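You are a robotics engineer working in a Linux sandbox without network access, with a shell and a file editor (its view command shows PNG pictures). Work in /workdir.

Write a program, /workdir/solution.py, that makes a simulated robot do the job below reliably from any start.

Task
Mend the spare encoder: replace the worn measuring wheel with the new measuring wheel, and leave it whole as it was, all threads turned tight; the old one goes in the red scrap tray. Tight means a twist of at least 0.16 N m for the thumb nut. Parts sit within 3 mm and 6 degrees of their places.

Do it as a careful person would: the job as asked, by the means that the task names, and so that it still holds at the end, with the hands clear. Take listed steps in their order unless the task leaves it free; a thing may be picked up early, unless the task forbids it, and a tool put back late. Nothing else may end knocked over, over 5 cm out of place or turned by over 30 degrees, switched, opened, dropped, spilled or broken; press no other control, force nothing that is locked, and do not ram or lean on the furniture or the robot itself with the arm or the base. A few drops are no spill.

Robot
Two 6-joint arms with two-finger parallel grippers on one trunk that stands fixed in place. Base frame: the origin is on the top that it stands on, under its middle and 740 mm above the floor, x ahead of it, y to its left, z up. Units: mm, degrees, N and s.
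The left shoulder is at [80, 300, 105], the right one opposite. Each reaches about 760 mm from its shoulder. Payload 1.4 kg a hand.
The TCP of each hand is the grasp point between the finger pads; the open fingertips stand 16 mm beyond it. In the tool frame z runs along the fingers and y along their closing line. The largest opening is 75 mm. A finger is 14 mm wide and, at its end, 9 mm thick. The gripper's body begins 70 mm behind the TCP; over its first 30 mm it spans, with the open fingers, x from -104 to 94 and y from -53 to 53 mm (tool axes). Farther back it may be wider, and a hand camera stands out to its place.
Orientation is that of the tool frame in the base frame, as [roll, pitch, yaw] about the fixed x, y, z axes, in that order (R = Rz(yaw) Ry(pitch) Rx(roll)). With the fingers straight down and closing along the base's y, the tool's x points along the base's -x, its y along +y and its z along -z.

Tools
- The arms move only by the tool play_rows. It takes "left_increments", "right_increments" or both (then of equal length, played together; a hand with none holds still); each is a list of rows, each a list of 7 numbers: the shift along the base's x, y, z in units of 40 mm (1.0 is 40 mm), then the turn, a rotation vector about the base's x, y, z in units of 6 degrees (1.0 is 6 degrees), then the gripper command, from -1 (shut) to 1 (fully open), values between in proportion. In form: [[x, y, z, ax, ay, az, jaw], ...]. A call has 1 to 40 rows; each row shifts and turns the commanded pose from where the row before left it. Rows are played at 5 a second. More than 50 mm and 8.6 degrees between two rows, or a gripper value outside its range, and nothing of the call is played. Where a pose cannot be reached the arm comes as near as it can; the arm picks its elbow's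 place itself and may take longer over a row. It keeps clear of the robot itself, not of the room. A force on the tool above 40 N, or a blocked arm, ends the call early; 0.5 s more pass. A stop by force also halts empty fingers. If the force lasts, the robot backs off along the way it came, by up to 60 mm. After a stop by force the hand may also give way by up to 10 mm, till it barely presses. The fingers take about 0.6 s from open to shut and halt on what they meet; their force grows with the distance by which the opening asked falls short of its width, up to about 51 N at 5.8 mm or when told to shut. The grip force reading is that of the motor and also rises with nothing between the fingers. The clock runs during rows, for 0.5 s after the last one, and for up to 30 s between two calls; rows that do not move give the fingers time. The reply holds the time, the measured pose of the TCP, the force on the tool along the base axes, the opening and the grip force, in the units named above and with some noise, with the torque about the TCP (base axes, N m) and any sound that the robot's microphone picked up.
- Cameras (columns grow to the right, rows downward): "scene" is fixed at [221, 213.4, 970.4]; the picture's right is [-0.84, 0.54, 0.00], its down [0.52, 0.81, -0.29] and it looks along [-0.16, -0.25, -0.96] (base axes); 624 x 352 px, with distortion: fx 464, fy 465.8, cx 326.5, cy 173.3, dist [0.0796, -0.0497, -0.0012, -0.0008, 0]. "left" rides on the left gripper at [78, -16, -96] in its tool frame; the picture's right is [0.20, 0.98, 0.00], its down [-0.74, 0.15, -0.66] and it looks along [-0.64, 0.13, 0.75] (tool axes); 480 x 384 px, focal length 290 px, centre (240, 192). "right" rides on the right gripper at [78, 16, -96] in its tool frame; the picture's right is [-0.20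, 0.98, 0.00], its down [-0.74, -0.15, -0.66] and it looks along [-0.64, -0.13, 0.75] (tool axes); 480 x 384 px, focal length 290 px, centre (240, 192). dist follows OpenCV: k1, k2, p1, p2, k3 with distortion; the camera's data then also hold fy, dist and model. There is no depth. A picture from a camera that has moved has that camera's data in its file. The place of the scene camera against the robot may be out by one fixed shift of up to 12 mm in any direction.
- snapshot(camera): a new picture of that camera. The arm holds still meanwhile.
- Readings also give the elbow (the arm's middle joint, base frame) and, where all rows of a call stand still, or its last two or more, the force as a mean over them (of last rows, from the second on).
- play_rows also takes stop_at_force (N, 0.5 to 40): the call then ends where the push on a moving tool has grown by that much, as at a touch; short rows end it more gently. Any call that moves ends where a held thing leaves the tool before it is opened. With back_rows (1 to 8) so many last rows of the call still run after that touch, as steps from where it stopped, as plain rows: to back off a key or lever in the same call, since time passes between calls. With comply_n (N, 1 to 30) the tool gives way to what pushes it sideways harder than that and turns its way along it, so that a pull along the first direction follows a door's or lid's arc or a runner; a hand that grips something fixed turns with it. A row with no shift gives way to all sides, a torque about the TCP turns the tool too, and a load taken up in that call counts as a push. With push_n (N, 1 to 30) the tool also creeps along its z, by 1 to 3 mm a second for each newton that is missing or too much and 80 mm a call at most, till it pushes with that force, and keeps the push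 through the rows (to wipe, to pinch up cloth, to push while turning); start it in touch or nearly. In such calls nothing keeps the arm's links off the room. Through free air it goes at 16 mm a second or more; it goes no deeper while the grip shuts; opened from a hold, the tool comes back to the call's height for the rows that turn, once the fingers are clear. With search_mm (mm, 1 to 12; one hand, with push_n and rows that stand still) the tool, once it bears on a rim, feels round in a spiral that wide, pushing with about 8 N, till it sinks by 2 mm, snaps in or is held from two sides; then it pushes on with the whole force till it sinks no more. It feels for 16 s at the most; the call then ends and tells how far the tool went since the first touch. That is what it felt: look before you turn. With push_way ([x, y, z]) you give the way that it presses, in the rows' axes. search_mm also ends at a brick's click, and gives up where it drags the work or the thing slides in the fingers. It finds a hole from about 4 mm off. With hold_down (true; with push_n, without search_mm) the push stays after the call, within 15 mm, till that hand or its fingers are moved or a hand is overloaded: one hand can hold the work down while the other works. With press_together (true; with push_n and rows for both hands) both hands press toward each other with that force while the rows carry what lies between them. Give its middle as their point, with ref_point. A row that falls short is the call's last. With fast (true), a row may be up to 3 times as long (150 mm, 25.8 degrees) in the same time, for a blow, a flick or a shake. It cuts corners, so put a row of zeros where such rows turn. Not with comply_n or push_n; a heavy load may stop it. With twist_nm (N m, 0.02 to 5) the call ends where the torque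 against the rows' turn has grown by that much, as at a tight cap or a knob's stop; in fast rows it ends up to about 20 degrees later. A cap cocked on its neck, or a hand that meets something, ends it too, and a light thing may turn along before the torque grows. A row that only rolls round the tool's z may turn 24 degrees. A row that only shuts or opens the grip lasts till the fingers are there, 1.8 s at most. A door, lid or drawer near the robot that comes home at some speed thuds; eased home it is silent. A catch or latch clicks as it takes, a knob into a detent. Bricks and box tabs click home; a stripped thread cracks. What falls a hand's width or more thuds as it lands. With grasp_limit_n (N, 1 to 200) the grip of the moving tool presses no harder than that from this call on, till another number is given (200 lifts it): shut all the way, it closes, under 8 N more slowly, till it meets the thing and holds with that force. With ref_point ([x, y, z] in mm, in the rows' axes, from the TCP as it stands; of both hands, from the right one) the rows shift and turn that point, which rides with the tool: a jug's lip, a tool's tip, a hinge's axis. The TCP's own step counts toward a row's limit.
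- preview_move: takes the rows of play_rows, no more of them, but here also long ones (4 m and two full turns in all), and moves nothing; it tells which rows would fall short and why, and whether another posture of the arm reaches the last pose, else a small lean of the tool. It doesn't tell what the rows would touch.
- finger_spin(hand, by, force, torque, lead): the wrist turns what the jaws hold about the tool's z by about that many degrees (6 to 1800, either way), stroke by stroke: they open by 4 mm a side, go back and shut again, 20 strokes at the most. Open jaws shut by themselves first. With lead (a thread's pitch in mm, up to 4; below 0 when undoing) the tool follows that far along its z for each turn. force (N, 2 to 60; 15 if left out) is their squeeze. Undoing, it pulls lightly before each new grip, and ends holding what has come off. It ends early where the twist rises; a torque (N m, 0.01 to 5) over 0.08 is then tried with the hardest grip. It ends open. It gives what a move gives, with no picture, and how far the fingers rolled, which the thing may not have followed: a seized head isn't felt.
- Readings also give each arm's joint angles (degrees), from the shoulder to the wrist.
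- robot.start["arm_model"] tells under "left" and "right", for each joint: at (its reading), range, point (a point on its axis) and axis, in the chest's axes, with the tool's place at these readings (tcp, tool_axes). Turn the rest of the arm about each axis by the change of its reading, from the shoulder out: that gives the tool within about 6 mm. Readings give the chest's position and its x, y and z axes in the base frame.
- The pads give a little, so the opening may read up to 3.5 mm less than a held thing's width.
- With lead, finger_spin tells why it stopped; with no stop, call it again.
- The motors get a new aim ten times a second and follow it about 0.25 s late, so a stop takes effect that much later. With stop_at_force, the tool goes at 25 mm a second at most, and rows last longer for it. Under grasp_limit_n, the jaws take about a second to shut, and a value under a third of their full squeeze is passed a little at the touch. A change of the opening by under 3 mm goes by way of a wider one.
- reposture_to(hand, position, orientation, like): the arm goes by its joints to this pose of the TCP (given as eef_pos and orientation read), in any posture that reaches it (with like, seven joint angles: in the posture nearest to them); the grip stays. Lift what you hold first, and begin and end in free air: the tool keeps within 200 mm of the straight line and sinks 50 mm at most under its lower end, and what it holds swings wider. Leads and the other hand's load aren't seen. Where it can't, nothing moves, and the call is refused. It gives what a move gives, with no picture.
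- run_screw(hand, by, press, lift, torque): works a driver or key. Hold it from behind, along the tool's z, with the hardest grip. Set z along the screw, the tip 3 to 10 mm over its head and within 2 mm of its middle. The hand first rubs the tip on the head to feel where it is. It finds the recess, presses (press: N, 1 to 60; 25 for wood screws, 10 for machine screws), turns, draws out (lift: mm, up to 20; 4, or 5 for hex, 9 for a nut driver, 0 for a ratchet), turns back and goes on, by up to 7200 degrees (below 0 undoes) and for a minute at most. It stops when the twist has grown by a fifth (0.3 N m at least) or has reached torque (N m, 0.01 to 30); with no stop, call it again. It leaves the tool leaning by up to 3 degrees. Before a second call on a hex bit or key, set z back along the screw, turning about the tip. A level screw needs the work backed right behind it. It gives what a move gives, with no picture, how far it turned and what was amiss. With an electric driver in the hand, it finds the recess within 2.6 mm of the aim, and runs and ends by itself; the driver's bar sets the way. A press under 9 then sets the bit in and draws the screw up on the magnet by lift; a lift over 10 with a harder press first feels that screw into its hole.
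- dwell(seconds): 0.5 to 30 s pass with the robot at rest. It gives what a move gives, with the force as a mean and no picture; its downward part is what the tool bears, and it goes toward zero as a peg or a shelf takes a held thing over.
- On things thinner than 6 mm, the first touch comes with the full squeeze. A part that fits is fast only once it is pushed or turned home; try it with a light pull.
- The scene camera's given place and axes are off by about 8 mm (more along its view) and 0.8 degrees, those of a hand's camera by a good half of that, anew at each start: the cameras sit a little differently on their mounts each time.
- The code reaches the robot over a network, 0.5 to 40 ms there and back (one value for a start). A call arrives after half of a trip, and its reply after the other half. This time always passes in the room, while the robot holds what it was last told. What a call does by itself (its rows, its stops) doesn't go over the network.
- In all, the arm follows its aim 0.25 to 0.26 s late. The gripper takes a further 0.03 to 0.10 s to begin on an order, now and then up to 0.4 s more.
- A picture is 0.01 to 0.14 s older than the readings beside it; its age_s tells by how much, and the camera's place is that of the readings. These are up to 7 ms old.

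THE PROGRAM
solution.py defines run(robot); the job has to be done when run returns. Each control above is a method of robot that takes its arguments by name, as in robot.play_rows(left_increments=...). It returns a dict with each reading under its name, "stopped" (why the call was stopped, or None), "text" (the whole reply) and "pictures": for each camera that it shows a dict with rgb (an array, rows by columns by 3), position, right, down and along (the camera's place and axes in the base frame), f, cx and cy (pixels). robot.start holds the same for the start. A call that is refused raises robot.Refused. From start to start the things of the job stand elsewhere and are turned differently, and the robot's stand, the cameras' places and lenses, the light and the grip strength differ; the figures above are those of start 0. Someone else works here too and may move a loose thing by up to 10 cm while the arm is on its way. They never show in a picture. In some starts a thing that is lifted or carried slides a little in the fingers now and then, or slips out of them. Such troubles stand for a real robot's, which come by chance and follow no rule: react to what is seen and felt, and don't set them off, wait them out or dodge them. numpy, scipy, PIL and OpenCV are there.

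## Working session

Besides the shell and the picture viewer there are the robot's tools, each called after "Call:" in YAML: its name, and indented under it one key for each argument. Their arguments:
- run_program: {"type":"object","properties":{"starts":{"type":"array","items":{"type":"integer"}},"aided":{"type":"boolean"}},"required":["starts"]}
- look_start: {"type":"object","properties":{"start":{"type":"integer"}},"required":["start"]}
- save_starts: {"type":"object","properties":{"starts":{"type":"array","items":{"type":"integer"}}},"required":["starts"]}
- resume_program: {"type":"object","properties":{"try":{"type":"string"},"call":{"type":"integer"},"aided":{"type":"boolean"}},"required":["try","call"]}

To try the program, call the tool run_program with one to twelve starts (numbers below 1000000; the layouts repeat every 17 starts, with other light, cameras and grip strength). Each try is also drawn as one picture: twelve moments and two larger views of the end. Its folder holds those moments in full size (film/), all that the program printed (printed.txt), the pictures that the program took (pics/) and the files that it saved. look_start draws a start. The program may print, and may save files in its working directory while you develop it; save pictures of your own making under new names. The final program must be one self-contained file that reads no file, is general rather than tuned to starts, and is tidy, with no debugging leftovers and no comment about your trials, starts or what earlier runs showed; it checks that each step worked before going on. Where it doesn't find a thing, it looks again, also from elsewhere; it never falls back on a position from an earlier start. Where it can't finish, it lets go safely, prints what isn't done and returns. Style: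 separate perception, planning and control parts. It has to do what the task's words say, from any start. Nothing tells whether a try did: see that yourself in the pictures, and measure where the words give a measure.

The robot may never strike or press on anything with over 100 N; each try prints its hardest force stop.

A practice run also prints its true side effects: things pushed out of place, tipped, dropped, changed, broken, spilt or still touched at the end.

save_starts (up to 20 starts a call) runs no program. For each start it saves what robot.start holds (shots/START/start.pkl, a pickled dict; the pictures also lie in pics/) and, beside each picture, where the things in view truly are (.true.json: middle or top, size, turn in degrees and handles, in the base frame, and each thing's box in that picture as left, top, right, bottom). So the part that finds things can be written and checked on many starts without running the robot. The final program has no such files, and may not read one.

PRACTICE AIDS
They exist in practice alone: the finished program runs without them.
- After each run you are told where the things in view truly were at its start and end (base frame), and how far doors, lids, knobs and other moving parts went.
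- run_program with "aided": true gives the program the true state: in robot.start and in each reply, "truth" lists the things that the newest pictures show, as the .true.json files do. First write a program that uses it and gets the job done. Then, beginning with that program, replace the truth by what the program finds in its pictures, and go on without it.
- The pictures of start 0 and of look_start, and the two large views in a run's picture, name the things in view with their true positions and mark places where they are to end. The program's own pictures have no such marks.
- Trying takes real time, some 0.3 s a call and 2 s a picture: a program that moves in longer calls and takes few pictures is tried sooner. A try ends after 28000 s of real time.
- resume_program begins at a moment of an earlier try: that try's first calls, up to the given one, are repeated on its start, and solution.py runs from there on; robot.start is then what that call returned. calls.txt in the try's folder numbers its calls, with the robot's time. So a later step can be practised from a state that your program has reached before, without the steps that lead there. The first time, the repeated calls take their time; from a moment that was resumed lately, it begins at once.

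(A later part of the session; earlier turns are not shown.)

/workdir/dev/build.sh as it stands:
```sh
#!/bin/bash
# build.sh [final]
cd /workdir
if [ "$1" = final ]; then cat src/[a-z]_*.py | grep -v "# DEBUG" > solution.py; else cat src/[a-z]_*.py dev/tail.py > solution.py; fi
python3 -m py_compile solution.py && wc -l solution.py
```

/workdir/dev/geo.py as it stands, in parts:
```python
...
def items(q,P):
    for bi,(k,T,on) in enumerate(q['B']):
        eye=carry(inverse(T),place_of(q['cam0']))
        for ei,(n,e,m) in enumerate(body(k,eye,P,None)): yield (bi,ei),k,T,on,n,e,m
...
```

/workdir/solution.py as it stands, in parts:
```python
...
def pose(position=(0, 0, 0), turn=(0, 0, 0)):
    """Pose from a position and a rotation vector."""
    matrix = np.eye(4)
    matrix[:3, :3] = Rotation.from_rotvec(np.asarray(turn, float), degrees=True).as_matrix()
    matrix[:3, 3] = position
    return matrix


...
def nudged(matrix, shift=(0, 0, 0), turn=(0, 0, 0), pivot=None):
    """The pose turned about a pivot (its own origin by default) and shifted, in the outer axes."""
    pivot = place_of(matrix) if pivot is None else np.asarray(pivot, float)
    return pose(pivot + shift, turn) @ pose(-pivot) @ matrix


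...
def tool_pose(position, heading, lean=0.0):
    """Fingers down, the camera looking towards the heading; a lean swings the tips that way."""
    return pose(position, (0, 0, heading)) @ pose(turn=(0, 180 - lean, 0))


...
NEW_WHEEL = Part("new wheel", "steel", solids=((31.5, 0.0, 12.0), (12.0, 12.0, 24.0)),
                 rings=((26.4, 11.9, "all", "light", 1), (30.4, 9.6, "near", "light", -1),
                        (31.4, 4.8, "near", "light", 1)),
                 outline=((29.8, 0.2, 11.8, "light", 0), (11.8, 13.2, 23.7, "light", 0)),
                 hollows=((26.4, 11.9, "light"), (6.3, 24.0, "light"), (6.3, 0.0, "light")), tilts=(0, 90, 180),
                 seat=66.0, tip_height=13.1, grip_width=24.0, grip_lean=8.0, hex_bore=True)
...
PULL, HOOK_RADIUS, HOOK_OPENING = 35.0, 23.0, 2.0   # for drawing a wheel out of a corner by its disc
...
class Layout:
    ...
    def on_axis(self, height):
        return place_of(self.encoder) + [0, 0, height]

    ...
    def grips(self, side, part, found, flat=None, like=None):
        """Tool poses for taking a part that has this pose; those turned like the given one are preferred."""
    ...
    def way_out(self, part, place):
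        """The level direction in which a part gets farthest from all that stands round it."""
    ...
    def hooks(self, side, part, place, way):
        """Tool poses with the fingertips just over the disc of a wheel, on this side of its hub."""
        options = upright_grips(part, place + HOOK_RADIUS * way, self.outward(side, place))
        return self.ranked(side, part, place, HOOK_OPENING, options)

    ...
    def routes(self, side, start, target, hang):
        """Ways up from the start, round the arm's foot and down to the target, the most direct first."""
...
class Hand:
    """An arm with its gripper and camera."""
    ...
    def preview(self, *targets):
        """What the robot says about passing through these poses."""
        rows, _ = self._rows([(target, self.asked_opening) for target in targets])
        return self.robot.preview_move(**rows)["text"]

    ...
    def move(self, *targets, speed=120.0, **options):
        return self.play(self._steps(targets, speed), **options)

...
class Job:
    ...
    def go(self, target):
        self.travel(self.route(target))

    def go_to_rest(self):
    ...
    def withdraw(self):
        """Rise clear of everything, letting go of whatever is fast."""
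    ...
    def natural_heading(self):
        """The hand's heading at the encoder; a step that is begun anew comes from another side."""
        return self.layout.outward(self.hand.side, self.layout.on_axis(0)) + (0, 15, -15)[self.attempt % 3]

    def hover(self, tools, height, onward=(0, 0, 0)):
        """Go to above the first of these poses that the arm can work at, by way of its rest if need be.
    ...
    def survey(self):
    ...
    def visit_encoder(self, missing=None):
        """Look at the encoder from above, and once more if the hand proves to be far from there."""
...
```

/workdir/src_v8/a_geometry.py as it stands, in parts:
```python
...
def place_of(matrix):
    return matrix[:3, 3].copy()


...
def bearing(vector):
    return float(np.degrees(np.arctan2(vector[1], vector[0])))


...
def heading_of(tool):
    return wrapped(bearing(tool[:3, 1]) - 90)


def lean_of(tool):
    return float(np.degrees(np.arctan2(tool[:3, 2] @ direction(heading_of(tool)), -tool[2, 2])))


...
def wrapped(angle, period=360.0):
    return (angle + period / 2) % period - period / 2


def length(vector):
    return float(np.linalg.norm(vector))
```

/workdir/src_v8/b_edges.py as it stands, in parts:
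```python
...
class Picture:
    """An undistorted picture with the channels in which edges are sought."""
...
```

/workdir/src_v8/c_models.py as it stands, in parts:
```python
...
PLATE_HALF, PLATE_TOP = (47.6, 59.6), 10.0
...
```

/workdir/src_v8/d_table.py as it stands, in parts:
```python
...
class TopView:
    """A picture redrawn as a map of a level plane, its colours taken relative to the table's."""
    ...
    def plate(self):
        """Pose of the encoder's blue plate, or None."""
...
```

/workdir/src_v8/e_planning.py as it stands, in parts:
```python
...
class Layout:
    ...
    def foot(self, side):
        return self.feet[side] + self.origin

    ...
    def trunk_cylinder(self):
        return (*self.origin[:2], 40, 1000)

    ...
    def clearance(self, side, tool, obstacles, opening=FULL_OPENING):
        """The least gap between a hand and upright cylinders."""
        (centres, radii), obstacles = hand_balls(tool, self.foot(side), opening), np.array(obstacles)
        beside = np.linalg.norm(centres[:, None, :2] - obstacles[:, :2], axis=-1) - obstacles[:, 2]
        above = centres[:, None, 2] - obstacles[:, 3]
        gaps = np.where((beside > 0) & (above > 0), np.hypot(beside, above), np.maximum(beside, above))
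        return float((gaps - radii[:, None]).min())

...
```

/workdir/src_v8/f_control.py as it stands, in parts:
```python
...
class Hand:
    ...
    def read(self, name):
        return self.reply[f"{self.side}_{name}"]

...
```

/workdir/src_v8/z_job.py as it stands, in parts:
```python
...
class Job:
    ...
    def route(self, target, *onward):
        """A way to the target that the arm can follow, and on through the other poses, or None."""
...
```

```bash
cd /workdir && cp final_v3.py solution.py; grep "^## \(step\|Place\|Tool\|Fail\|hover\)" runs/050_start421/trace.txt | cut -c4-190
```

```text
Place (-48, 195) hook
step 0 [134.3  44.8 158.2] r 266 swing -74 roll -2 lean 12 [71.4, 0.9, 0.0, 94.9, 75.1, 86.9, -4.2] [70.8, 278.0, 370.0]  
step 1 [160.2  53.4 156.6] r 266 swing -68 roll -2 lean 12 [65.6, 1.3, 0.0, 94.8, 75.0, 87.0, -4.2] [71.3, 275.6, 367.2]  
step 2 [184.5  66.4 157.1] r 265 swing -62 roll -2 lean 12 [59.8, 1.0, 0.0, 95.1, 75.0, 87.1, -4.1] [70.7, 279.8, 368.0]  
step 3 [206.5  83.1 154.5] r 262 swing -56 roll -2 lean 12 [54.0, 0.6, 0.0, 96.0, 74.7, 87.1, -4.3] [72.6, 281.6, 370.2]  
step 4 [226.5 100.4 153.3] r 260 swing -50 roll -2 lean 12 [48.1, 0.6, 0.0, 96.4, 74.7, 86.9, -4.1] [73.3, 280.8, 368.7]  
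step 5 [246.  121.3 152.2] r 258 swing -44 roll -2 lean 12 [42.1, 0.2, 0.0, 97.0, 74.5, 87.1, -4.1] [75.9, 283.3, 370.4]  
step 6 [263.3 143.1 151. ] r 257 swing -38 roll -3 lean 11 [35.9, 0.2, 0.0, 97.2, 74.5, 87.1, -4.4] [77.4, 288.5, 368.4]  
step 7 [277.6 165.1 149.6] r 256 swing -32 roll -3 lean 11 [30.2, 0.5, 0.0, 97.3, 74.6, 87.1, -4.4] [80.5, 289.9, 367.2]  
step 8 [288.8 187.3 147.9] r 255 swing -26 roll -3 lean 10 [24.8, 0.6, 0.0, 97.6, 74.5, 87.3, -4.2] [80.8, 288.6, 369.6]  
step 9 [295.6 211.8 147.7] r 252 swing -21 roll -3 lean 9 [19.3, 0.8, 0.0, 97.5, 75.5, 87.3, -4.0] [83.7, 290.3, 369.9]  
step 10 [299.9 237.7 146.5] r 248 swing -15 roll -3 lean 7 [13.5, 1.8, 0.0, 96.9, 77.0, 87.5, -4.0] [88.2, 292.6, 369.0]  
step 11 [303.6 263.1 145.1] r 246 swing -9 roll -3 lean 5 [7.6, 3.6, 0.0, 95.7, 78.8, 87.4, -4.0] [100.3, 294.4, 369.7]  
step 12 [306.1 287.3 144. ] r 246 swing -3 roll -3 lean 2 [2.1, 6.0, 0.0, 93.7, 81.0, 87.4, -3.8] [110.8, 299.1, 368.6]  
step 13 [304.2 310.5 143.6] r 244 swing 2 roll -2 lean -2 [-3.4, 9.4, 0.0, 90.9, 84.7, 87.3, -3.5] [123.8, 303.1, 367.4]  
step 14 [304.5 310.7 143.6] r 245 swing 3 roll -2 lean -2 [-3.4, 9.4, 0.0, 90.9, 84.6, 87.3, -3.5] [123.8, 303.1, 367.4]  
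hover left [-21.7 211.5  30.1] heading -66 lean -10 rank 9
step 0 [304.7 310.6 143.2] r 245 swing 2 roll -2 lean -2 [-3.3, 9.5, 0.0, 90.9, 84.5, 87.4, -3.5] [123.8, 303.1, 367.4]  
step 1 [294.1 274.3 138.4] r 236 swing -6 roll -7 lean -2 [5.8, 7.7, 0.0, 94.1, 83.6, 87.2, -7.5] [115.9, 294.5, 366.4]  
step 2 [277.1 240.7 132.6] r 225 swing -15 roll -12 lean -2 [15.4, 5.3, 0.0, 98.0, 82.1, 87.1, -12.1] [101.0, 287.9, 369.9]  
step 3 [255.6 212.1 126.9] r 214 swing -24 roll -17 lean -2 [25.1, 2.5, 0.0, 102.2, 80.4, 87.3, -16.5] [86.2, 284.9, 367.8]  
step 4 [230.7 187.3 123.4] r 205 swing -33 roll -22 lean -2 [35.1, 0.2, 0.0, 105.4, 79.7, 87.5, -20.5] [76.3, 287.8, 370.2]  
step 5 [202.3 167.1 118.5] r 195 swing -43 roll -26 lean -2 [45.1, -2.5, 0.0, 109.0, 78.5, 87.3, -24.3] [66.7, 294.0, 369.0]  
step 6 [173.1 153.9 113.9] r 185 swing -52 roll -31 lean -2 [55.1, -5.0, 0.0, 112.3, 77.8, 87.5, -28.5] [57.2, 302.9, 369.4]  
step 7 [141.1 145.8 121.2] r 174 swing -62 roll -35 lean -3 [65.8, -7.4, 0.0, 112.9, 80.1, 87.5, -31.6] [54.6, 313.6, 367.1]  
step 8 [112.9 138.1 126.8] r 170 swing -72 roll -39 lean -2 [76.6, -9.9, 0.0, 113.4, 81.0, 87.9, -35.1] [52.8, 325.8, 363.7]  
step 9 [ 96.5 168.2  99.7] r 137 swing -75 roll -51 lean -3 [82.9, -17.8, 0.0, 125.6, 77.3, 88.5, -42.9] [52.3, 360.5, 355.7]  
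step 10 [ 57.8 183.5  93.6] r 117 swing -91 roll -49 lean -4 [100.3, -22.4, 0.0, 130.1, 77.7, 88.7, -40.1] [71.8, 378.5, 346.0]  
step 11 [ 32.3 165.4  85.2] r 137 swing -102 roll -52 lean -5 [111.1, -16.4, 0.0, 128.4, 74.7, 89.5, -42.5] [79.3, 350.4, 358.1]  
step 12 [  8.7 175.5  83.1] r 135 swing -112 roll -55 lean -6 [123.7, -17.4, 0.0, 129.7, 74.6, 90.5, -43.7] [92.4, 350.1, 356.7]  
step 13 [ -8.7 193.3  76.9] r 127 swing -123 roll -58 lean -8 [136.8, -18.7, 0.0, 132.5, 74.1, 91.6, -44.3] [104.8, 345.1, 356.9]  
step 14 [-22.6 211.9  72.6] r 121 swing -133 roll -62 lean -10 [150.4, -19.7, 0.0, 134.6, 74.0, 93.0, -44.8] [121.8, 333.0, 355.0]  
step 15 [-22.6 211.9  72.6] r 121 swing -133 roll -62 lean -10 [150.4, -19.7, 0.0, 134.6, 74.0, 93.0, -45.0] [121.8, 333.0, 355.0]  
Tool True
step 0 [-22.5 212.   72.7] r 121 swing -133 roll -62 lean -10 [150.4, -19.6, 0.0, 134.5, 74.1, 93.0, -45.0] [121.8, 333.0, 355.0]  
step 1 [ -8.8 194.9  75.5] r 126 swing -123 roll -59 lean -7 [136.6, -19.5, 0.0, 133.0, 74.1, 90.7, -46.5] [109.5, 347.3, 354.3]  
step 2 [  7.8 178.1  80.5] r 133 swing -113 roll -57 lean -5 [124.9, -18.8, 0.0, 131.1, 74.0, 90.3, -45.6] [98.1, 354.3, 355.8]  
step 3 [ 26.6 164.8  86.3] r 139 swing -104 roll -53 lean -5 [113.7, -17.0, 0.0, 128.4, 74.5, 89.8, -43.5] [82.3, 352.2, 356.2]  
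step 4 [ 47.5 175.5  93.4] r 125 swing -96 roll -49 lean -4 [105.2, -20.5, 0.0, 129.0, 76.8, 89.4, -39.4] [82.0, 369.0, 355.1]  
step 5 [ 87.3 179.2  97.7] r 124 swing -77 roll -53 lean -4 [87.5, -21.4, 0.0, 128.4, 77.8, 89.2, -43.3] [56.6, 375.6, 350.5]  
step 6 [104.6 145.4 119.1] r 161 swing -74 roll -44 lean -4 [80.5, -11.2, 0.0, 116.6, 80.4, 88.9, -37.8] [54.2, 331.8, 364.0]  
step 7 [128.6 143.6 128.2] r 171 swing -66 roll -38 lean -4 [71.6, -8.3, 0.0, 112.2, 82.0, 88.8, -33.6] [55.3, 315.1, 368.9]  
step 8 [157.  148.7 121.6] r 180 swing -57 roll -34 lean -3 [61.5, -5.9, 0.0, 111.6, 80.1, 88.4, -30.5] [58.2, 307.6, 371.4]  
step 9 [182.5 159.8 116.3] r 186 swing -49 roll -30 lean -4 [52.2, -3.2, 0.0, 110.6, 79.2, 88.3, -26.9] [63.1, 297.3, 368.3]  
step 10 [212.  174.1 120.6] r 197 swing -40 roll -26 lean -3 [42.2, -1.3, 0.0, 107.6, 79.4, 88.0, -23.8] [70.4, 290.9, 366.6]  
step 11 [237.3 192.7 125.1] r 207 swing -31 roll -21 lean -2 [33.0, 0.9, 0.0, 104.3, 80.2, 87.9, -20.0] [79.4, 287.9, 368.7]  
step 12 [259.8 216.4 130.8] r 217 swing -23 roll -17 lean -2 [23.8, 3.1, 0.0, 100.7, 81.5, 87.7, -16.2] [89.0, 282.6, 369.5]  
step 13 [281.  245.  135.5] r 228 swing -14 roll -13 lean -2 [14.5, 5.8, 0.0, 96.9, 82.7, 87.6, -12.5] [104.3, 289.9, 368.7]  
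step 14 [294.3 276.1 139.4] r 236 swing -6 roll -8 lean -2 [5.7, 7.8, 0.0, 93.8, 83.9, 87.4, -8.5] [114.9, 293.9, 368.2]  
step 15 [303.2 310.5 145.3] r 243 swing 2 roll -3 lean -2 [-3.2, 9.4, 0.0, 90.6, 85.2, 87.4, -4.3] [124.9, 300.8, 367.1]  
step 16 [304.  310.5 145.5] r 244 swing 2 roll -3 lean -2 [-3.2, 9.4, 0.0, 90.4, 85.2, 87.3, -4.2] [121.1, 303.5, 366.1]  
Place (-23, 173) grip
hover left [-16.6 188.9  29.9] heading -60 lean 8 rank 0
step 0 [303.5 310.1 145.7] r 244 swing 2 roll -3 lean -2 [-3.1, 9.4, 0.0, 90.5, 85.3, 87.3, -4.2] [124.2, 302.8, 367.1]  
step 1 [295.5 277.4 141.4] r 237 swing -5 roll -7 lean -2 [5.1, 8.0, 0.0, 93.0, 84.4, 87.2, -7.5] [116.7, 296.5, 368.6]  
step 2 [281.7 246.8 138. ] r 228 swing -13 roll -11 lean -2 [13.5, 6.0, 0.0, 96.1, 83.4, 87.2, -11.3] [108.3, 289.4, 368.1]  
step 3 [264.4 218.8 131.5] r 220 swing -22 roll -15 lean -2 [22.1, 4.2, 0.0, 99.5, 81.9, 87.1, -14.9] [96.2, 283.0, 366.3]  
step 4 [244.5 195.4 127.1] r 212 swing -30 roll -19 lean -2 [30.5, 1.8, 0.0, 102.8, 80.5, 87.1, -18.6] [83.1, 285.9, 368.6]  
step 5 [220.6 175.9 122.7] r 203 swing -38 roll -23 lean -2 [39.3, -0.5, 0.0, 106.1, 79.4, 87.2, -22.1] [74.3, 288.4, 367.9]  
step 6 [195.2 159.2 117.4] r 195 swing -46 roll -27 lean -2 [48.1, -2.7, 0.0, 109.4, 78.1, 87.1, -25.4] [65.2, 291.9, 370.6]  
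step 7 [169.6 146.8 116.8] r 188 swing -54 roll -31 lean -1 [56.9, -4.8, 0.0, 111.4, 78.0, 87.1, -28.6] [58.0, 303.7, 370.8]  
step 8 [142.8 141.6 129.5] r 179 swing -62 roll -35 lean -1 [65.7, -7.4, 0.0, 110.7, 81.2, 87.1, -32.0] [58.4, 311.1, 362.8]  
step 9 [117.6 134.6 135.9] r 175 swing -71 roll -39 lean 0 [74.5, -10.0, 0.0, 111.1, 81.9, 87.0, -35.2] [51.6, 324.6, 367.4]  
step 10 [ 99.3 148.8 114.6] r 156 swing -75 roll -46 lean 0 [80.6, -14.9, 0.0, 119.7, 78.4, 86.8, -41.2] [50.3, 346.2, 359.6]  
step 11 [ 76.3 175.2  94.2] r 126 swing -83 roll -51 lean 0 [89.2, -23.3, 0.0, 129.6, 76.1, 86.3, -45.1] [56.9, 386.1, 347.5]  
step 12 [ 41.9 168.8  88.2] r 132 swing -98 roll -49 lean 2 [103.0, -23.1, 0.0, 130.6, 73.6, 85.7, -43.8] [81.6, 380.7, 349.8]  
step 13 [ 21.  160.9  82.2] r 144 swing -106 roll -52 lean 3 [110.1, -21.5, 0.0, 130.8, 71.1, 84.5, -48.0] [85.8, 371.7, 350.9]  
step 14 [  0.2 172.5  78.4] r 141 swing -115 roll -55 lean 5 [118.4, -23.7, 0.0, 132.8, 70.7, 82.9, -51.7] [98.3, 374.8, 346.8]  
step 15 [-14.8 188.3  73.6] r 134 swing -124 roll -59 lean 7 [125.7, -26.9, 0.0, 135.4, 70.6, 80.8, -56.6] [118.4, 380.6, 340.1]  
step 16 [-14.7 188.3  73.6] r 134 swing -124 roll -59 lean 7 [125.7, -26.9, 0.0, 135.4, 70.6, 80.8, -56.5] [118.4, 380.6, 340.1]  
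Tool True
step 0 [-14.2 188.7  74. ] r 134 swing -124 roll -59 lean 7 [125.7, -26.9, 0.0, 135.3, 70.7, 80.9, -56.5] [118.4, 380.6, 340.1]  
step 1 [  0.3 174.2  76.9] r 139 swing -115 roll -56 lean 3 [120.0, -22.5, 0.0, 132.7, 71.0, 84.0, -51.1] [102.5, 370.3, 349.8]  
step 2 [ 18.2 160.5  81.7] r 146 swing -107 roll -52 lean 2 [111.3, -20.0, 0.0, 130.1, 71.5, 84.9, -47.8] [84.0, 367.2, 355.8]  
step 3 [ 38.9 169.9  89.5] r 132 swing -99 roll -48 lean 2 [103.9, -22.8, 0.0, 130.2, 74.1, 85.4, -43.2] [80.8, 378.1, 346.4]  
step 4 [ 75.1 173.5  92.4] r 127 swing -83 roll -51 lean 1 [88.9, -22.9, 0.0, 129.7, 75.7, 85.6, -45.5] [55.2, 382.8, 349.2]  
step 5 [ 96.7 147.7 113.7] r 157 swing -76 roll -46 lean 1 [80.8, -15.4, 0.0, 120.0, 78.0, 86.0, -41.6] [51.7, 348.7, 356.5]  
step 6 [115.3 137.8 133.1] r 171 swing -71 roll -39 lean 0 [74.5, -10.7, 0.0, 112.3, 81.7, 86.3, -35.9] [50.9, 326.5, 362.2]  
step 7 [140.2 143.3 130.1] r 176 swing -63 roll -35 lean -1 [65.7, -8.6, 0.0, 111.4, 81.1, 86.5, -32.7] [50.8, 317.1, 367.8]  
step 8 [170.  147.  116.4] r 188 swing -54 roll -31 lean 0 [56.5, -6.1, 0.0, 112.2, 77.0, 86.6, -29.5] [55.3, 304.1, 366.1]  
step 9 [194.6 159.1 116.1] r 195 swing -46 roll -27 lean -1 [48.2, -3.6, 0.0, 110.3, 77.2, 86.8, -26.0] [63.0, 299.0, 368.3]  
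step 10 [220.8 175.4 119.7] r 203 swing -38 roll -24 lean -1 [39.2, -1.3, 0.0, 107.4, 78.0, 86.9, -22.6] [70.9, 293.2, 371.1]  
step 11 [244.2 195.6 125.6] r 212 swing -30 roll -20 lean -1 [30.6, 0.9, 0.0, 103.9, 79.4, 87.1, -19.1] [80.9, 287.0, 368.6]  
step 12 [265.  219.  130.7] r 220 swing -22 roll -16 lean -1 [22.1, 3.2, 0.0, 100.5, 80.7, 87.2, -15.4] [94.9, 289.9, 371.9]  
step 13 [281.5 247.6 135.6] r 228 swing -13 roll -11 lean -1 [13.6, 5.1, 0.0, 97.4, 82.1, 87.4, -11.6] [102.7, 291.5, 369.3]  
step 14 [295.5 278.9 139.6] r 236 swing -5 roll -8 lean -2 [4.9, 7.3, 0.0, 94.2, 83.3, 87.4, -8.2] [113.1, 294.1, 366.6]  
step 15 [304.4 310.7 144.8] r 245 swing 3 roll -3 lean -2 [-3.1, 9.4, 0.0, 90.6, 85.0, 87.6, -4.1] [122.6, 304.5, 365.0]  
step 16 [304.6 310.7 144.8] r 245 swing 3 roll -3 lean -2 [-3.1, 9.4, 0.0, 90.6, 84.9, 87.6, -4.1] [122.6, 304.5, 365.0]  
Place (-20, 135) grip
hover left [-13.7 151.5  29.9] heading -45 lean 8 rank 0
step 0 [304.6 310.8 144.8] r 245 swing 3 roll -3 lean -2 [-3.0, 9.4, 0.0, 90.6, 84.9, 87.7, -4.2] [124.9, 299.6, 366.1]  
step 1 [298.7 280.3 139.6] r 240 swing -5 roll -6 lean -2 [4.4, 8.3, 0.0, 93.0, 83.8, 87.5, -7.0] [116.2, 296.5, 366.5]  
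step 2 [288.4 250.2 135.5] r 234 swing -12 roll -9 lean -2 [12.3, 7.1, 0.0, 95.3, 82.8, 87.5, -9.7] [111.4, 288.3, 366.3]  
step 3 [272.4 223.5 131.1] r 226 swing -20 roll -12 lean -2 [20.0, 5.2, 0.0, 98.4, 81.6, 87.4, -12.5] [99.8, 284.2, 367.7]  
step 4 [255.3 198.3 126.6] r 220 swing -28 roll -15 lean -2 [28.1, 3.8, 0.0, 100.9, 80.4, 87.4, -15.1] [94.2, 284.1, 368.7]  
step 5 [235.4 177.2 120.6] r 214 swing -35 roll -18 lean -2 [35.8, 2.2, 0.0, 103.9, 78.9, 87.2, -18.0] [81.5, 284.6, 369.6]  
step 6 [213.  157.4 115.6] r 209 swing -43 roll -21 lean -2 [44.0, 0.7, 0.0, 106.5, 77.6, 87.1, -20.6] [77.1, 283.3, 369.5]  
step 7 [188.3 141.8 113. ] r 204 swing -51 roll -24 lean -1 [52.3, -1.0, 0.0, 108.7, 76.8, 87.3, -22.6] [68.9, 290.0, 369.7]  
step 8 [161.3 130.8 134.6] r 197 swing -59 roll -26 lean -1 [60.8, -3.1, 0.0, 105.6, 81.6, 87.2, -25.1] [61.1, 294.3, 370.2]  
step 9 [136.5 123.7 150.3] r 192 swing -67 roll -30 lean -1 [68.6, -4.5, 0.0, 103.3, 85.1, 87.0, -27.8] [59.5, 299.5, 370.4]  
step 10 [109.5 116.3 153.7] r 190 swing -75 roll -32 lean 0 [77.1, -6.4, 0.0, 103.9, 85.0, 86.9, -29.8] [56.4, 310.8, 367.3]  
step 11 [100.1 136.5 128.9] r 168 swing -76 roll -41 lean 1 [80.2, -12.6, 0.0, 114.6, 80.3, 86.7, -37.6] [54.4, 336.3, 359.9]  
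step 12 [ 76.3 171.7  88.3] r 129 swing -83 roll -46 lean 2 [87.6, -22.9, 0.0, 130.6, 73.6, 85.9, -40.9] [55.0, 381.6, 347.1]  
step 13 [ 34.1 170.2  84.3] r 132 swing -101 roll -38 lean 4 [103.8, -23.6, 0.0, 131.6, 71.5, 85.2, -35.7] [80.8, 382.9, 347.3]  
step 14 [ 10.2 151.1  76. ] r 157 swing -108 roll -41 lean 5 [110.0, -18.3, 0.0, 130.1, 67.5, 83.8, -39.3] [82.9, 358.7, 356.8]  
step 15 [-12.4 150.   74.7] r 167 swing -116 roll -44 lean 8 [116.4, -18.8, 0.0, 130.4, 65.6, 82.2, -43.5] [90.0, 359.0, 354.6]  
step 16 [-12.3 150.1  74.7] r 166 swing -116 roll -44 lean 8 [116.3, -18.8, 0.0, 130.4, 65.6, 82.2, -43.5] [90.0, 359.0, 354.6]  
Tool True
step 0 [-11.1 150.5  74.9] r 166 swing -115 roll -45 lean 7 [116.1, -18.8, 0.0, 130.4, 65.8, 82.3, -43.6] [90.0, 359.0, 354.6]  
step 1 [  3.7 147.3  78.5] r 163 swing -110 roll -41 lean 3 [112.5, -15.9, 0.0, 128.1, 68.2, 84.8, -38.8] [78.8, 350.2, 356.8]  
step 2 [ 25.7 169.3  86.2] r 135 swing -105 roll -36 lean 3 [106.7, -21.7, 0.0, 130.2, 72.2, 85.2, -33.9] [83.5, 373.3, 351.5]  
step 3 [ 72.6 169.4  90.1] r 131 swing -84 roll -45 lean 3 [88.5, -23.0, 0.0, 130.0, 73.7, 85.2, -40.8] [61.7, 382.2, 348.1]  
step 4 [ 95.2 136.2 125.7] r 168 swing -78 roll -41 lean 2 [80.8, -13.2, 0.0, 115.6, 79.5, 85.5, -38.6] [54.3, 339.9, 361.5]  
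step 5 [106.3 119.3 151.2] r 187 swing -76 roll -33 lean 1 [77.3, -7.7, 0.0, 105.5, 84.4, 86.0, -31.2] [54.1, 315.6, 366.3]  
step 6 [133.6 123.5 152.3] r 191 swing -67 roll -30 lean 1 [68.9, -5.8, 0.0, 103.8, 84.7, 86.1, -29.1] [58.6, 305.9, 371.7]  
step 7 [160.8 129.5 141. ] r 198 swing -59 roll -28 lean 1 [60.6, -4.6, 0.0, 105.2, 81.7, 86.2, -26.6] [62.7, 302.6, 367.1]  
step 8 [185.6 141.4 116.2] r 202 swing -52 roll -25 lean 1 [52.7, -3.0, 0.0, 109.4, 76.3, 86.5, -24.0] [64.4, 297.1, 367.3]  
step 9 [208.6 158.  115.2] r 206 swing -44 roll -22 lean 0 [44.6, -1.3, 0.0, 108.2, 76.5, 86.7, -21.4] [71.1, 290.6, 366.4]  
step 10 [233.4 176.7 120.1] r 213 swing -35 roll -19 lean -1 [36.1, 0.9, 0.0, 105.1, 77.9, 86.9, -19.1] [75.7, 286.6, 371.5]  
step 11 [253.8 197.2 125.1] r 219 swing -28 roll -17 lean 0 [28.4, 2.3, 0.0, 102.6, 78.9, 86.9, -16.4] [84.5, 283.9, 369.3]  
step 12 [270.6 222.9 129.8] r 224 swing -20 roll -14 lean -1 [20.4, 3.7, 0.0, 100.0, 80.2, 87.1, -13.6] [95.2, 289.0, 367.8]  
step 13 [284.9 250.4 134.4] r 230 swing -12 roll -10 lean -1 [12.4, 5.4, 0.0, 97.3, 81.6, 87.1, -10.8] [105.8, 290.6, 366.9]  
step 14 [295.1 280.5 138.8] r 236 swing -5 roll -8 lean -1 [4.6, 6.9, 0.0, 94.6, 82.9, 87.3, -8.2] [111.5, 293.4, 366.2]  
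step 15 [302.1 312.5 143. ] r 242 swing 3 roll -4 lean -1 [-3.6, 8.6, 0.0, 91.9, 84.1, 87.2, -5.3] [117.4, 304.0, 367.6]  
step 16 [302.1 312.7 143. ] r 242 swing 3 roll -4 lean -1 [-3.6, 8.6, 0.0, 91.9, 84.1, 87.2, -5.4] [117.4, 304.0, 367.6]  
```

```bash
cd /workdir && cat > dev/lean.py <<'EOF'
# practice only: does the forearm touch on the way to and from the back corner?
_speed = [150]; _notes = []
def _travel(self, route):
    self.lag = None; self.trail.append(route); n0 = len(self.robot.log)
    hitch = self.move(*route, speed=_speed[0])
    lean = [o['text'].split('leant on something, up to')[1].split('N')[0] for _, _, o in self.robot.log[n0:] if 'leant' in o.get('text', '')]
    _notes.append(f"{'/'.join(lean) or '-'}{'!' if hitch else ''}")
    return hitch
def _job(robot):
    job = Job(robot); job.survey(); layout = job.layout
    job.visit_encoder(); hand = job.hand; job.go_to_rest()
    Hand.travel = _travel
    for xy, kind in (((-48, 195), 'hook'), ((-23, 173), 'grip'), ((-20, 135), 'grip'), ((10, 130), 'grip'), ((25, 110), 'grip')):
        for _speed[0] in (150, 60):
            place = np.r_[xy, 0.0] + layout.origin; _notes.clear()
            try:
                way = layout.way_out(NEW_WHEEL, place)
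                hand.asked_opening = 2 if kind == 'hook' else 40
                tools = layout.hooks(hand.side, NEW_WHEEL, place, way) if kind == 'hook' else layout.grips(hand.side, NEW_WHEEL, pose(place))
                tool = job.hover(tools, 40, 0.6 * PULL * way if kind == 'hook' else (0, 0, 0))
                if kind == 'hook': hand.move(nudged(hand.aim, 30 * way))
                job.go_to_rest()
                job.hover(tools, 40); job.go(tool_pose(layout.on_axis(160), job.natural_heading(), 12)); job.go_to_rest()
            except Retry as reason:
                _notes.append(str(reason)[-60:]); job.withdraw(); job.go_to_rest()
            print('Place', xy, kind, _speed, _notes)
EOF
dev/build.sh && cat dev/lean.py >> solution.py
```

```text
2009 solution.py
```

Call:
run_program:
  starts: [421,422,420,428]
  aided: true

```text
start 421: the program ran to its end; ended at 383 s after 178 calls; force stops 0; side effects: none; picture: runs/051_start421/film.png
truly, at the start (base frame, mm): new measuring wheel middle [14.0, 150.0, 12.0], turned -34.0 degrees; clamp washer middle [130.0, 30.0, 95.0], turned -90.0 degrees; thumb nut middle [130.0, 30.0, 111.0], turned -90.0 degrees; worn measuring wheel middle [130.0, 30.0, 78.0], turned -90.0 degrees; red scrap tray top [229.0, -109.0, 4.0], turned -109.0 degrees; scrap tray middle [229.0, -109.0, 14.0], turned -109.0 degrees
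truly, at the end (base frame, mm): new measuring wheel middle [14.0, 150.0, 12.0], turned -34.0 degrees; clamp washer middle [130.0, 30.0, 95.0], turned -90.0 degrees; thumb nut middle [130.0, 30.0, 111.0], turned -90.0 degrees; worn measuring wheel middle [130.0, 30.0, 78.0], turned -90.0 degrees; red scrap tray top [229.0, -109.0, 4.0], turned -109.0 degrees; scrap tray middle [229.0, -109.0, 14.0], turned -109.0 degrees
Place (-48, 195) hook [150] ['-', '-', '-']
Place (-48, 195) hook [60] ['-', '-', '-', '-', '-']
Place (-23, 173) grip [150] ['-', '-', '-', '-', '-']
Place (-23, 173) grip [60] ['-', '-', '-', '-', '-']
Place (-20, 135) grip [150] ['-', '-', '-', '-', '-']
Place (-20, 135) grip [60] ['-', '-', '-', '-', '-']
Place (10, 130) grip [150] ['-', '-', '-', '-', '-']
Place (10, 130) grip [60] ['-', '-', '-', '-', '-']
Place (25, 110) grip [150] ['-', '-', '-', '-', '-']
Place (25, 110) grip [60] ['-', '-', '-', '-', '-']

start 422: the program ran to its end; ended at 382 s after 139 calls; force stops 0; side effects: none; picture: runs/051_start422/film.png
truly, at the start (base frame, mm): new measuring wheel middle [12.0, 148.0, 12.0], turned -97.0 degrees; thumb nut middle [130.0, 30.0, 111.0], turned -90.0 degrees; worn measuring wheel middle [130.0, 30.0, 78.0], turned -90.0 degrees; red scrap tray top [172.0, -127.0, 4.0], turned -69.0 degrees; scrap tray middle [172.0, -127.0, 14.0], turned -69.0 degrees
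truly, at the end (base frame, mm): new measuring wheel middle [12.0, 148.0, 12.0], turned -97.0 degrees; clamp washer middle [130.0, 30.0, 95.0], turned -90.0 degrees; thumb nut middle [130.0, 30.0, 111.0], turned -90.0 degrees; worn measuring wheel middle [130.0, 30.0, 78.0], turned -90.0 degrees; red scrap tray top [172.0, -127.0, 4.0], turned -69.0 degrees; scrap tray middle [172.0, -127.0, 14.0], turned -69.0 degrees
Place (-48, 195) hook [150] ['-', '-', '-', '-', '-']
Place (-48, 195) hook [60] ['-', '-', '-', '-', '-']
Place (-23, 173) grip [150] ['-', '-', '-', '-', '-']
Place (-23, 173) grip [60] ['-', '-', '-', '-', '-']
Place (-20, 135) grip [150] ['-', '-', '-', '-', '-']
Place (-20, 135) grip [60] ['-', '-', '-', '-', '-']
Place (10, 130) grip [150] ['-', '-', '-', '-', '-']
Place (10, 130) grip [60] ['-', '-', '-', '-', '-']
Place (25, 110) grip [150] ['-!', 'the left arm did not get through (out of reach)', '-']
Place (25, 110) grip [60] ['-', '-', '-', '-', '-']

start 420: the program ran to its end; ended at 376 s after 130 calls; force stops 0; side effects: none; picture: runs/051_start420/film.png
truly, at the start (base frame, mm): new measuring wheel middle [38.0, 120.0, 12.0], turned -104.0 degrees; thumb nut middle [130.0, 30.0, 111.0], turned -90.0 degrees; worn measuring wheel middle [130.0, 30.0, 78.0], turned -90.0 degrees; red scrap tray top [198.0, -120.0, 4.0], turned -71.0 degrees; scrap tray middle [198.0, -120.0, 14.0], turned -71.0 degrees
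truly, at the end (base frame, mm): new measuring wheel middle [38.0, 120.0, 12.0], turned -104.0 degrees; clamp washer middle [130.0, 30.0, 95.0], turned -90.0 degrees; thumb nut middle [130.0, 30.0, 111.0], turned -90.0 degrees; worn measuring wheel middle [130.0, 30.0, 78.0], turned -90.0 degrees; red scrap tray top [198.0, -120.0, 4.0], turned -71.0 degrees; scrap tray middle [198.0, -120.0, 14.0], turned -71.0 degrees
Place (-48, 195) hook [150] ['-', '-', '-', '-', '-']
Place (-48, 195) hook [60] ['-', '-', '-', '-', '-']
Place (-23, 173) grip [150] ['-', '-', '-', '-', '-']
Place (-23, 173) grip [60] ['-', '-', '-', '-', '-']
Place (-20, 135) grip [150] [' 5 !', 'the left arm did not get through (out of reach)', ' 4 ']
Place (-20, 135) grip [60] ['-', '-', '-', '-', '-']
Place (10, 130) grip [150] ['-', '-', '-', '-', '-']
Place (10, 130) grip [60] ['-', '-', '-', '-', '-']
Place (25, 110) grip [150] ['-', '-', '-', '-', '-']
Place (25, 110) grip [60] ['-', '-', '-', '-', '-']

start 428: the program ran to its end; ended at 394 s after 138 calls; force stops 0; side effects: none; picture: runs/051_start428/film.png
truly, at the start (base frame, mm): new measuring wheel middle [-1.0, 140.0, 12.0], turned -55.0 degrees; thumb nut middle [130.0, 30.0, 111.0], turned -90.0 degrees; worn measuring wheel middle [130.0, 30.0, 78.0], turned -90.0 degrees; red scrap tray top [108.0, -138.0, 4.0], turned -98.0 degrees; scrap tray middle [108.0, -138.0, 14.0], turned -98.0 degrees
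truly, at the end (base frame, mm): new measuring wheel middle [-1.0, 140.0, 12.0], turned -55.0 degrees; clamp washer middle [130.0, 30.0, 95.0], turned -90.0 degrees; thumb nut middle [130.0, 30.0, 111.0], turned -90.0 degrees; worn measuring wheel middle [130.0, 30.0, 78.0], turned -90.0 degrees; red scrap tray top [108.0, -138.0, 4.0], turned -98.0 degrees; scrap tray middle [108.0, -138.0, 14.0], turned -98.0 degrees
Place (-48, 195) hook [150] ['-', '-', '-', '-', '-']
Place (-48, 195) hook [60] ['-', '-', '-', '-', '-']
Place (-23, 173) grip [150] ['-', '-', '-', '-', '-']
Place (-23, 173) grip [60] ['-', '-', '-', '-', '-']
Place (-20, 135) grip [150] ['-', '-', '-', '-', '-']
Place (-20, 135) grip [60] ['-', '-', '-', '-', '-']
Place (10, 130) grip [150] ['-', '-', '-', '-', '-']
Place (10, 130) grip [60] ['-', '-', '-', '-', '-']
Place (25, 110) grip [150] ['-', '-', '-', '-', '-']
Place (25, 110) grip [60] ['-', '-', '-', '-', '-']
```

```bash
cd /workdir && cp final_v3.py solution.py
```

```text
(no output)
```

```bash
cd /workdir && grep "^## \(encoder\|fix\|robot\|mount\)" runs/050_start421/trace.txt; python3 - <<'EOF'
exec(open('/workdir/dev/load.py').read())
L=pickle.load(open('/workdir/runs/050_start421/log.pkl','rb')); st=L[0][2]
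first=Picture(L[1][2]['pictures']['scene']); plate=TopView(first,first.stated_pose,PLATE_TOP).plate(); print(plate.tolist())
keep={k:v for k,v in st.items() if k.startswith(('left_e','left_o','right_e','right_o'))}
keep['arm_model']={s:{'point':[st['arm_model'][s]['point'][0]]} for s in ('left','right')}
print(keep)
open('/workdir/dev/resume421.py','w').write(f'''
def _job(robot):
    now = robot.start; robot.start = {keep!r}
    job = Job(robot); layout, hand = job.layout, job.hand
    layout.origin = np.array(ORIGIN); layout.encoder = np.array({plate.tolist()!r})
    hand.reply = now; hand.command = hand.reading; hand.asked_opening = 2
    hand.error = np.array(ERROR); hand.error_bearing = -74.0
    print('Now', now['text'], place_of(hand.tool))
    way = job.route(nudged(hand.rest, layout.origin))
    for tool in way:
        out = place_of(tool) - layout.foot('left')
        print('Way', place_of(tool), 'r', round(length(out[:2])), 'swing', round(bearing(out)), 'roll', round(wrapped(heading_of(tool) - bearing(out))), 'lean', round(lean_of(tool)), 'gap', round(layout.clearance('left', tool, [layout.trunk_cylinder()])))
    for target in way[:9]:
        hitch = hand.move(target, speed=60); t = hand.reply['text']
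        print('Step', place_of(hand.tool), hand.read('joint angles'), hand.read('elbow'), t.split('leant on something')[1][:14] if 'leant' in t else '', hitch or '')
        robot.snapshot(camera='scene')
''')
EOF
```

```text
## robot 1.78
## mount 0.987012987012987 [ 2.9 -2.2 -1.7 -0.3 -0.2 -0.2]
## mount 0.9866666666666667 [-2.9 -3.9  3.6 -0.   0.3 -0.3]
## encoder [135.  45.   0.] [ 5. 16.  0.]
## fix [-5.9  1.2 -1.1 -2.1 -3.3  0.5] 0.94 65
## fix [-5.8  1.1 -1.7 -2.2 -3.6  0.2] 0.92 71
[[1.0, 0.0, 0.0, 135.0], [0.0, 1.0, 0.0, 45.0], [0.0, 0.0, 1.0, 0.0], [0.0, 0.0, 0.0, 1.0]]
{'left_eef_pos': [300.6, 295.6, 143.7], 'left_orientation': [-179.5, -2.0, -179.9], 'left_elbow': [102.0, 300.0, 365.8], 'right_eef_pos': [301.0, -296.0, 126.1], 'right_orientation': [179.6, -2.2, 179.9], 'right_elbow': [103.3, -300.7, 368.9], 'arm_model': {'left': {'point': [[60.0, 300.0, -40.9]]}, 'right': {'point': [[60.0, -300.0, -40.9]]}}}
```

```bash
cd /workdir && sed -i 's/ORIGIN/[5.,16.,0.]/; s/ERROR/[-5.8,1.1,-1.7,-2.2,-3.6,0.2]/' dev/resume421.py && dev/build.sh && cat dev/resume421.py >> solution.py
```

```text
2009 solution.py
```

Call:
resume_program:
  try: "048_start421"
  call: 366

```text
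start 421: the program ran to its end; ended at 361 s after 20 calls; force stops 0; side effects: none; picture: runs/052_start421/film.png
truly, at the start (base frame, mm): new measuring wheel middle [14.0, 150.0, 12.0], turned -34.0 degrees; clamp washer middle [130.0, 30.0, 95.0], turned -90.0 degrees; thumb nut middle [130.0, 30.0, 111.0], turned -90.0 degrees; worn measuring wheel middle [130.0, 30.0, 78.0], turned -90.0 degrees; red scrap tray top [229.0, -109.0, 4.0], turned -109.0 degrees; scrap tray middle [229.0, -109.0, 14.0], turned -109.0 degrees
truly, at the end (base frame, mm): new measuring wheel middle [-23.0, 173.0, 12.0], turned -41.0 degrees; clamp washer middle [265.0, 82.0, 5.0], turned -71.0 degrees; thumb nut middle [214.0, 155.0, 11.0], turned -7.0 degrees; worn measuring wheel middle [232.0, -108.0, 16.0], turned -101.0 degrees; red scrap tray top [229.0, -109.0, 4.0], turned -109.0 degrees; scrap tray middle [229.0, -109.0, 14.0], turned -109.0 degrees
0.1
left_joint angles: [132.7, -7.3, 0.0, 127.7, 70.4, 93.6, -40.4]
left_elbow: [68.8, 311.3, 365.6]
right_eef_pos: [313.5, -308.8, 128.8]
right_orientation: [178.8, -4.5, -178.7]
right_wrist_force: [-1.6, 0.7, -0.7]
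right_moment: [-0.03, -0.04, -0.05]
right_grip_width: 38.6
right_grasp_force: 0.0
right_joint angles: [-2.1, 9.7, 0.0, 94.2, 80.7, 89.0, -3.3]
right_elbow: [126.1, -301.1, 365.1]
left joints allow a turn about the tool's z of: [80.0, -70.0]
chest position: [0.0, -0.0, 105.0]
chest axes: [[1.0, 0.0, 0.0], [0.0, 1.0, 0.0], [0.0, 0.0, 1.0]] [-19.2 163.8  65.2]
Way [-19.2 163.8  69. ] r 174 swing -119 roll -54 lean -11 gap 55
Way [113.  160.3  99.4] r 163 swing -73 roll -56 lean -6 gap -3
Way [138.5 148.6 114.5] r 183 swing -66 roll -46 lean -6 gap 29
Way [167.  158.9  98.4] r 187 swing -57 roll -43 lean -5 gap 70
Way [189.6 170.3  86.1] r 192 swing -49 roll -39 lean -5 gap 108
Way [208.5 182.3  91.4] r 196 swing -43 roll -36 lean -4 gap 142
Way [224.7 194.6  96.6] r 201 swing -37 roll -32 lean -4 gap 172
Way [238.8 207.2 101.8] r 205 swing -32 roll -28 lean -4 gap 200
Way [251.2 220.  107.1] r 210 swing -27 roll -25 lean -3 gap 223
Way [262.2 233.  112.3] r 214 swing -23 roll -21 lean -3 gap 242
Way [271.9 246.  117.5] r 218 swing -19 roll -17 lean -3 gap 260
Way [280.5 259.1 122.8] r 223 swing -15 roll -14 lean -3 gap 276
Way [288.  272.2 128. ] r 227 swing -11 roll -10 lean -2 gap 282
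Way [294.7 285.3 133.2] r 232 swing -8 roll -6 lean -2 gap 288
Way [300.5 298.5 138.5] r 236 swing -4 roll -3 lean -2 gap 294
Way [305.6 311.6 143.7] r 241 swing -1 roll 1 lean -2 gap 301
Way [305.6 311.6 143.7] r 241 swing -1 roll 1 lean -2 gap 301
Step [-19.5 163.5  69.2] [132.6, -7.4, 0.0, 126.9, 71.4, 93.6, -40.4] [68.8, 311.3, 365.6]  
Step [108.4 162.5 100.1] [82.0, -15.3, 0.0, 124.2, 77.5, 90.7, -47.3] [53.8, 346.5, 356.9]  
Step [134.  149.4 116.7] [71.9, -9.7, 0.0, 116.0, 79.9, 89.8, -41.7] [52.5, 322.2, 364.2]  
Step [162.9 158.1 103.7] [61.3, -7.8, 0.0, 117.3, 76.1, 89.5, -39.3] [53.6, 314.1, 368.7]  
Step [185.2 169.5  91.7] [52.5, -6.0, 0.0, 118.4, 73.0, 89.1, -37.0] [55.0, 308.0, 370.3]  
Step [203.6 183.7  92.5] [44.8, -4.5, 0.0, 116.9, 73.3, 88.8, -34.7] [59.3, 298.0, 370.5]  
Step [221.  196.6  98. ] [37.6, -3.1, 0.0, 114.3, 74.3, 88.4, -32.3] [65.2, 296.7, 367.3]  
Step [235.6 208.6 102.4] [31.7, -1.5, 0.0, 111.8, 75.1, 88.3, -29.4] [69.6, 291.5, 370.7]  
Step [248.  220.8 108.7] [26.3, -0.1, 0.0, 109.0, 76.4, 88.1, -26.3] [75.2, 289.5, 370.7]
```

```bash
cd /workdir && cp final_v3.py solution.py; ls runs/052_start421/pics
```

```text
408_scene.json
408_scene.png
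410_scene.json
410_scene.png
412_scene.json
412_scene.png
414_scene.json
414_scene.png
416_scene.json
416_scene.png
418_scene.json
418_scene.png
420_scene.json
420_scene.png
422_scene.json
422_scene.png
424_scene.json
424_scene.png
```

```bash
cd /workdir && python3 - <<'EOF'
s=open('dev/resume421.py').read()
i=s.index("    print('Now'")
s=s[:i]+'''    for n, way in enumerate(layout.routes('left', hand.tool, nudged(hand.rest, layout.origin), hand.hang + hand.droop)):
        print('Route', n, hand.preview(*way)[:420])
        if n == 0:
            for tool in way[:8]:
                out = place_of(tool) - layout.foot('left')
                print('Way', place_of(tool), 'r', round(length(out[:2])), 'swing', round(bearing(out)), 'roll', round(wrapped(heading_of(tool) - bearing(out))), 'lean', round(lean_of(tool)), 'gap', round(layout.clearance('left', tool, [layout.trunk_cylinder()])))
        if n == 6: break
'''
open('dev/resume421b.py','w').write(s)
EOF
dev/build.sh && cat dev/resume421b.py >> solution.py
```

```text
2009 solution.py
```

Call:
resume_program:
  try: "048_start421"
  call: 366

```text
start 421: the program ran to its end; ended at 350 s after 7 calls; force stops 0; side effects: none; picture: runs/053_start421/film.png
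truly, at the start (base frame, mm): new measuring wheel middle [14.0, 150.0, 12.0], turned -34.0 degrees; clamp washer middle [130.0, 30.0, 95.0], turned -90.0 degrees; thumb nut middle [130.0, 30.0, 111.0], turned -90.0 degrees; worn measuring wheel middle [130.0, 30.0, 78.0], turned -90.0 degrees; red scrap tray top [229.0, -109.0, 4.0], turned -109.0 degrees; scrap tray middle [229.0, -109.0, 14.0], turned -109.0 degrees
truly, at the end (base frame, mm): new measuring wheel middle [-23.0, 173.0, 12.0], turned -41.0 degrees; clamp washer middle [265.0, 82.0, 5.0], turned -71.0 degrees; thumb nut middle [214.0, 155.0, 11.0], turned -7.0 degrees; worn measuring wheel middle [232.0, -108.0, 16.0], turned -101.0 degrees; red scrap tray top [229.0, -109.0, 4.0], turned -109.0 degrees; scrap tray middle [229.0, -109.0, 14.0], turned -109.0 degrees
Route 0 left hand would fall short: row 3 (row 3: the arm would meet the robot's body; short by 9.0 mm and 6.0 degrees; another posture of the arm reaches the last pose)
Way [-19.2 163.8  69. ] r 174 swing -119 roll -54 lean -11 gap 55
Way [  0.8 149.6  70.4] r 178 swing -111 roll -50 lean -6 gap 29
Way [ 18.9 149.3  75.7] r 173 swing -105 roll -44 lean -6 gap -3
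Way [ 46.7 185.5  80.9] r 132 swing -98 roll -40 lean -5 gap -5
Way [100.8 173.3  86.1] r 147 swing -76 roll -51 lean -5 gap -1
Way [109.8 130.3 130.6] r 191 swing -76 roll -39 lean -4 gap -2
Way [127.7 125.4 139.7] r 201 swing -72 roll -32 lean -4 gap 17
Way [155.1 131.8 130.5] r 205 swing -64 roll -28 lean -4 gap 59
Route 1 every row is in reach
Route 2 left hand would fall short: row 6, 7, 8, 9, 10, 11, 12, 13, 14, 15, 16, 17 (row 6: the arm would meet the robot's body; short by 12.0 mm and 6.0 degrees; another posture of the arm reaches the last pose)
Route 3 left hand would fall short: row 2, 3, 4, 5, 6, 7, 8, 9, 10, 11, 12, 13, 14, 15, 16, 17 (row 2: the arm would meet the robot's body; short by 4.0 mm and 6.0 degrees; another posture of the arm reaches the last pose)
Route 4 left hand would fall short: row 3 (row 3: the arm would meet the robot's body; short by 10.0 mm and 4.0 degrees; another posture of the arm reaches the last pose)
Route 5 every row is in reach
Route 6 left hand would fall short: row 4, 5, 6, 7, 8, 9, 10, 11, 12, 13, 14, 15, 16, 17 (row 4: the arm would meet the robot's body; short by 4.0 mm and 2.0 degrees; another posture of the arm reaches the last pose)
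```

```bash
cd /workdir && cp final_v3.py solution.py; cat runs/053_start421/printed.txt | head -5 | cut -c1-500
```

```text
Route 0 left hand would fall short: row 3 (row 3: the arm would meet the robot's body; short by 9.0 mm and 6.0 degrees; another posture of the arm reaches the last pose)
Way [-19.2 163.8  69. ] r 174 swing -119 roll -54 lean -11 gap 55
Way [  0.8 149.6  70.4] r 178 swing -111 roll -50 lean -6 gap 29
Way [ 18.9 149.3  75.7] r 173 swing -105 roll -44 lean -6 gap -3
Way [ 46.7 185.5  80.9] r 132 swing -98 roll -40 lean -5 gap -5
```

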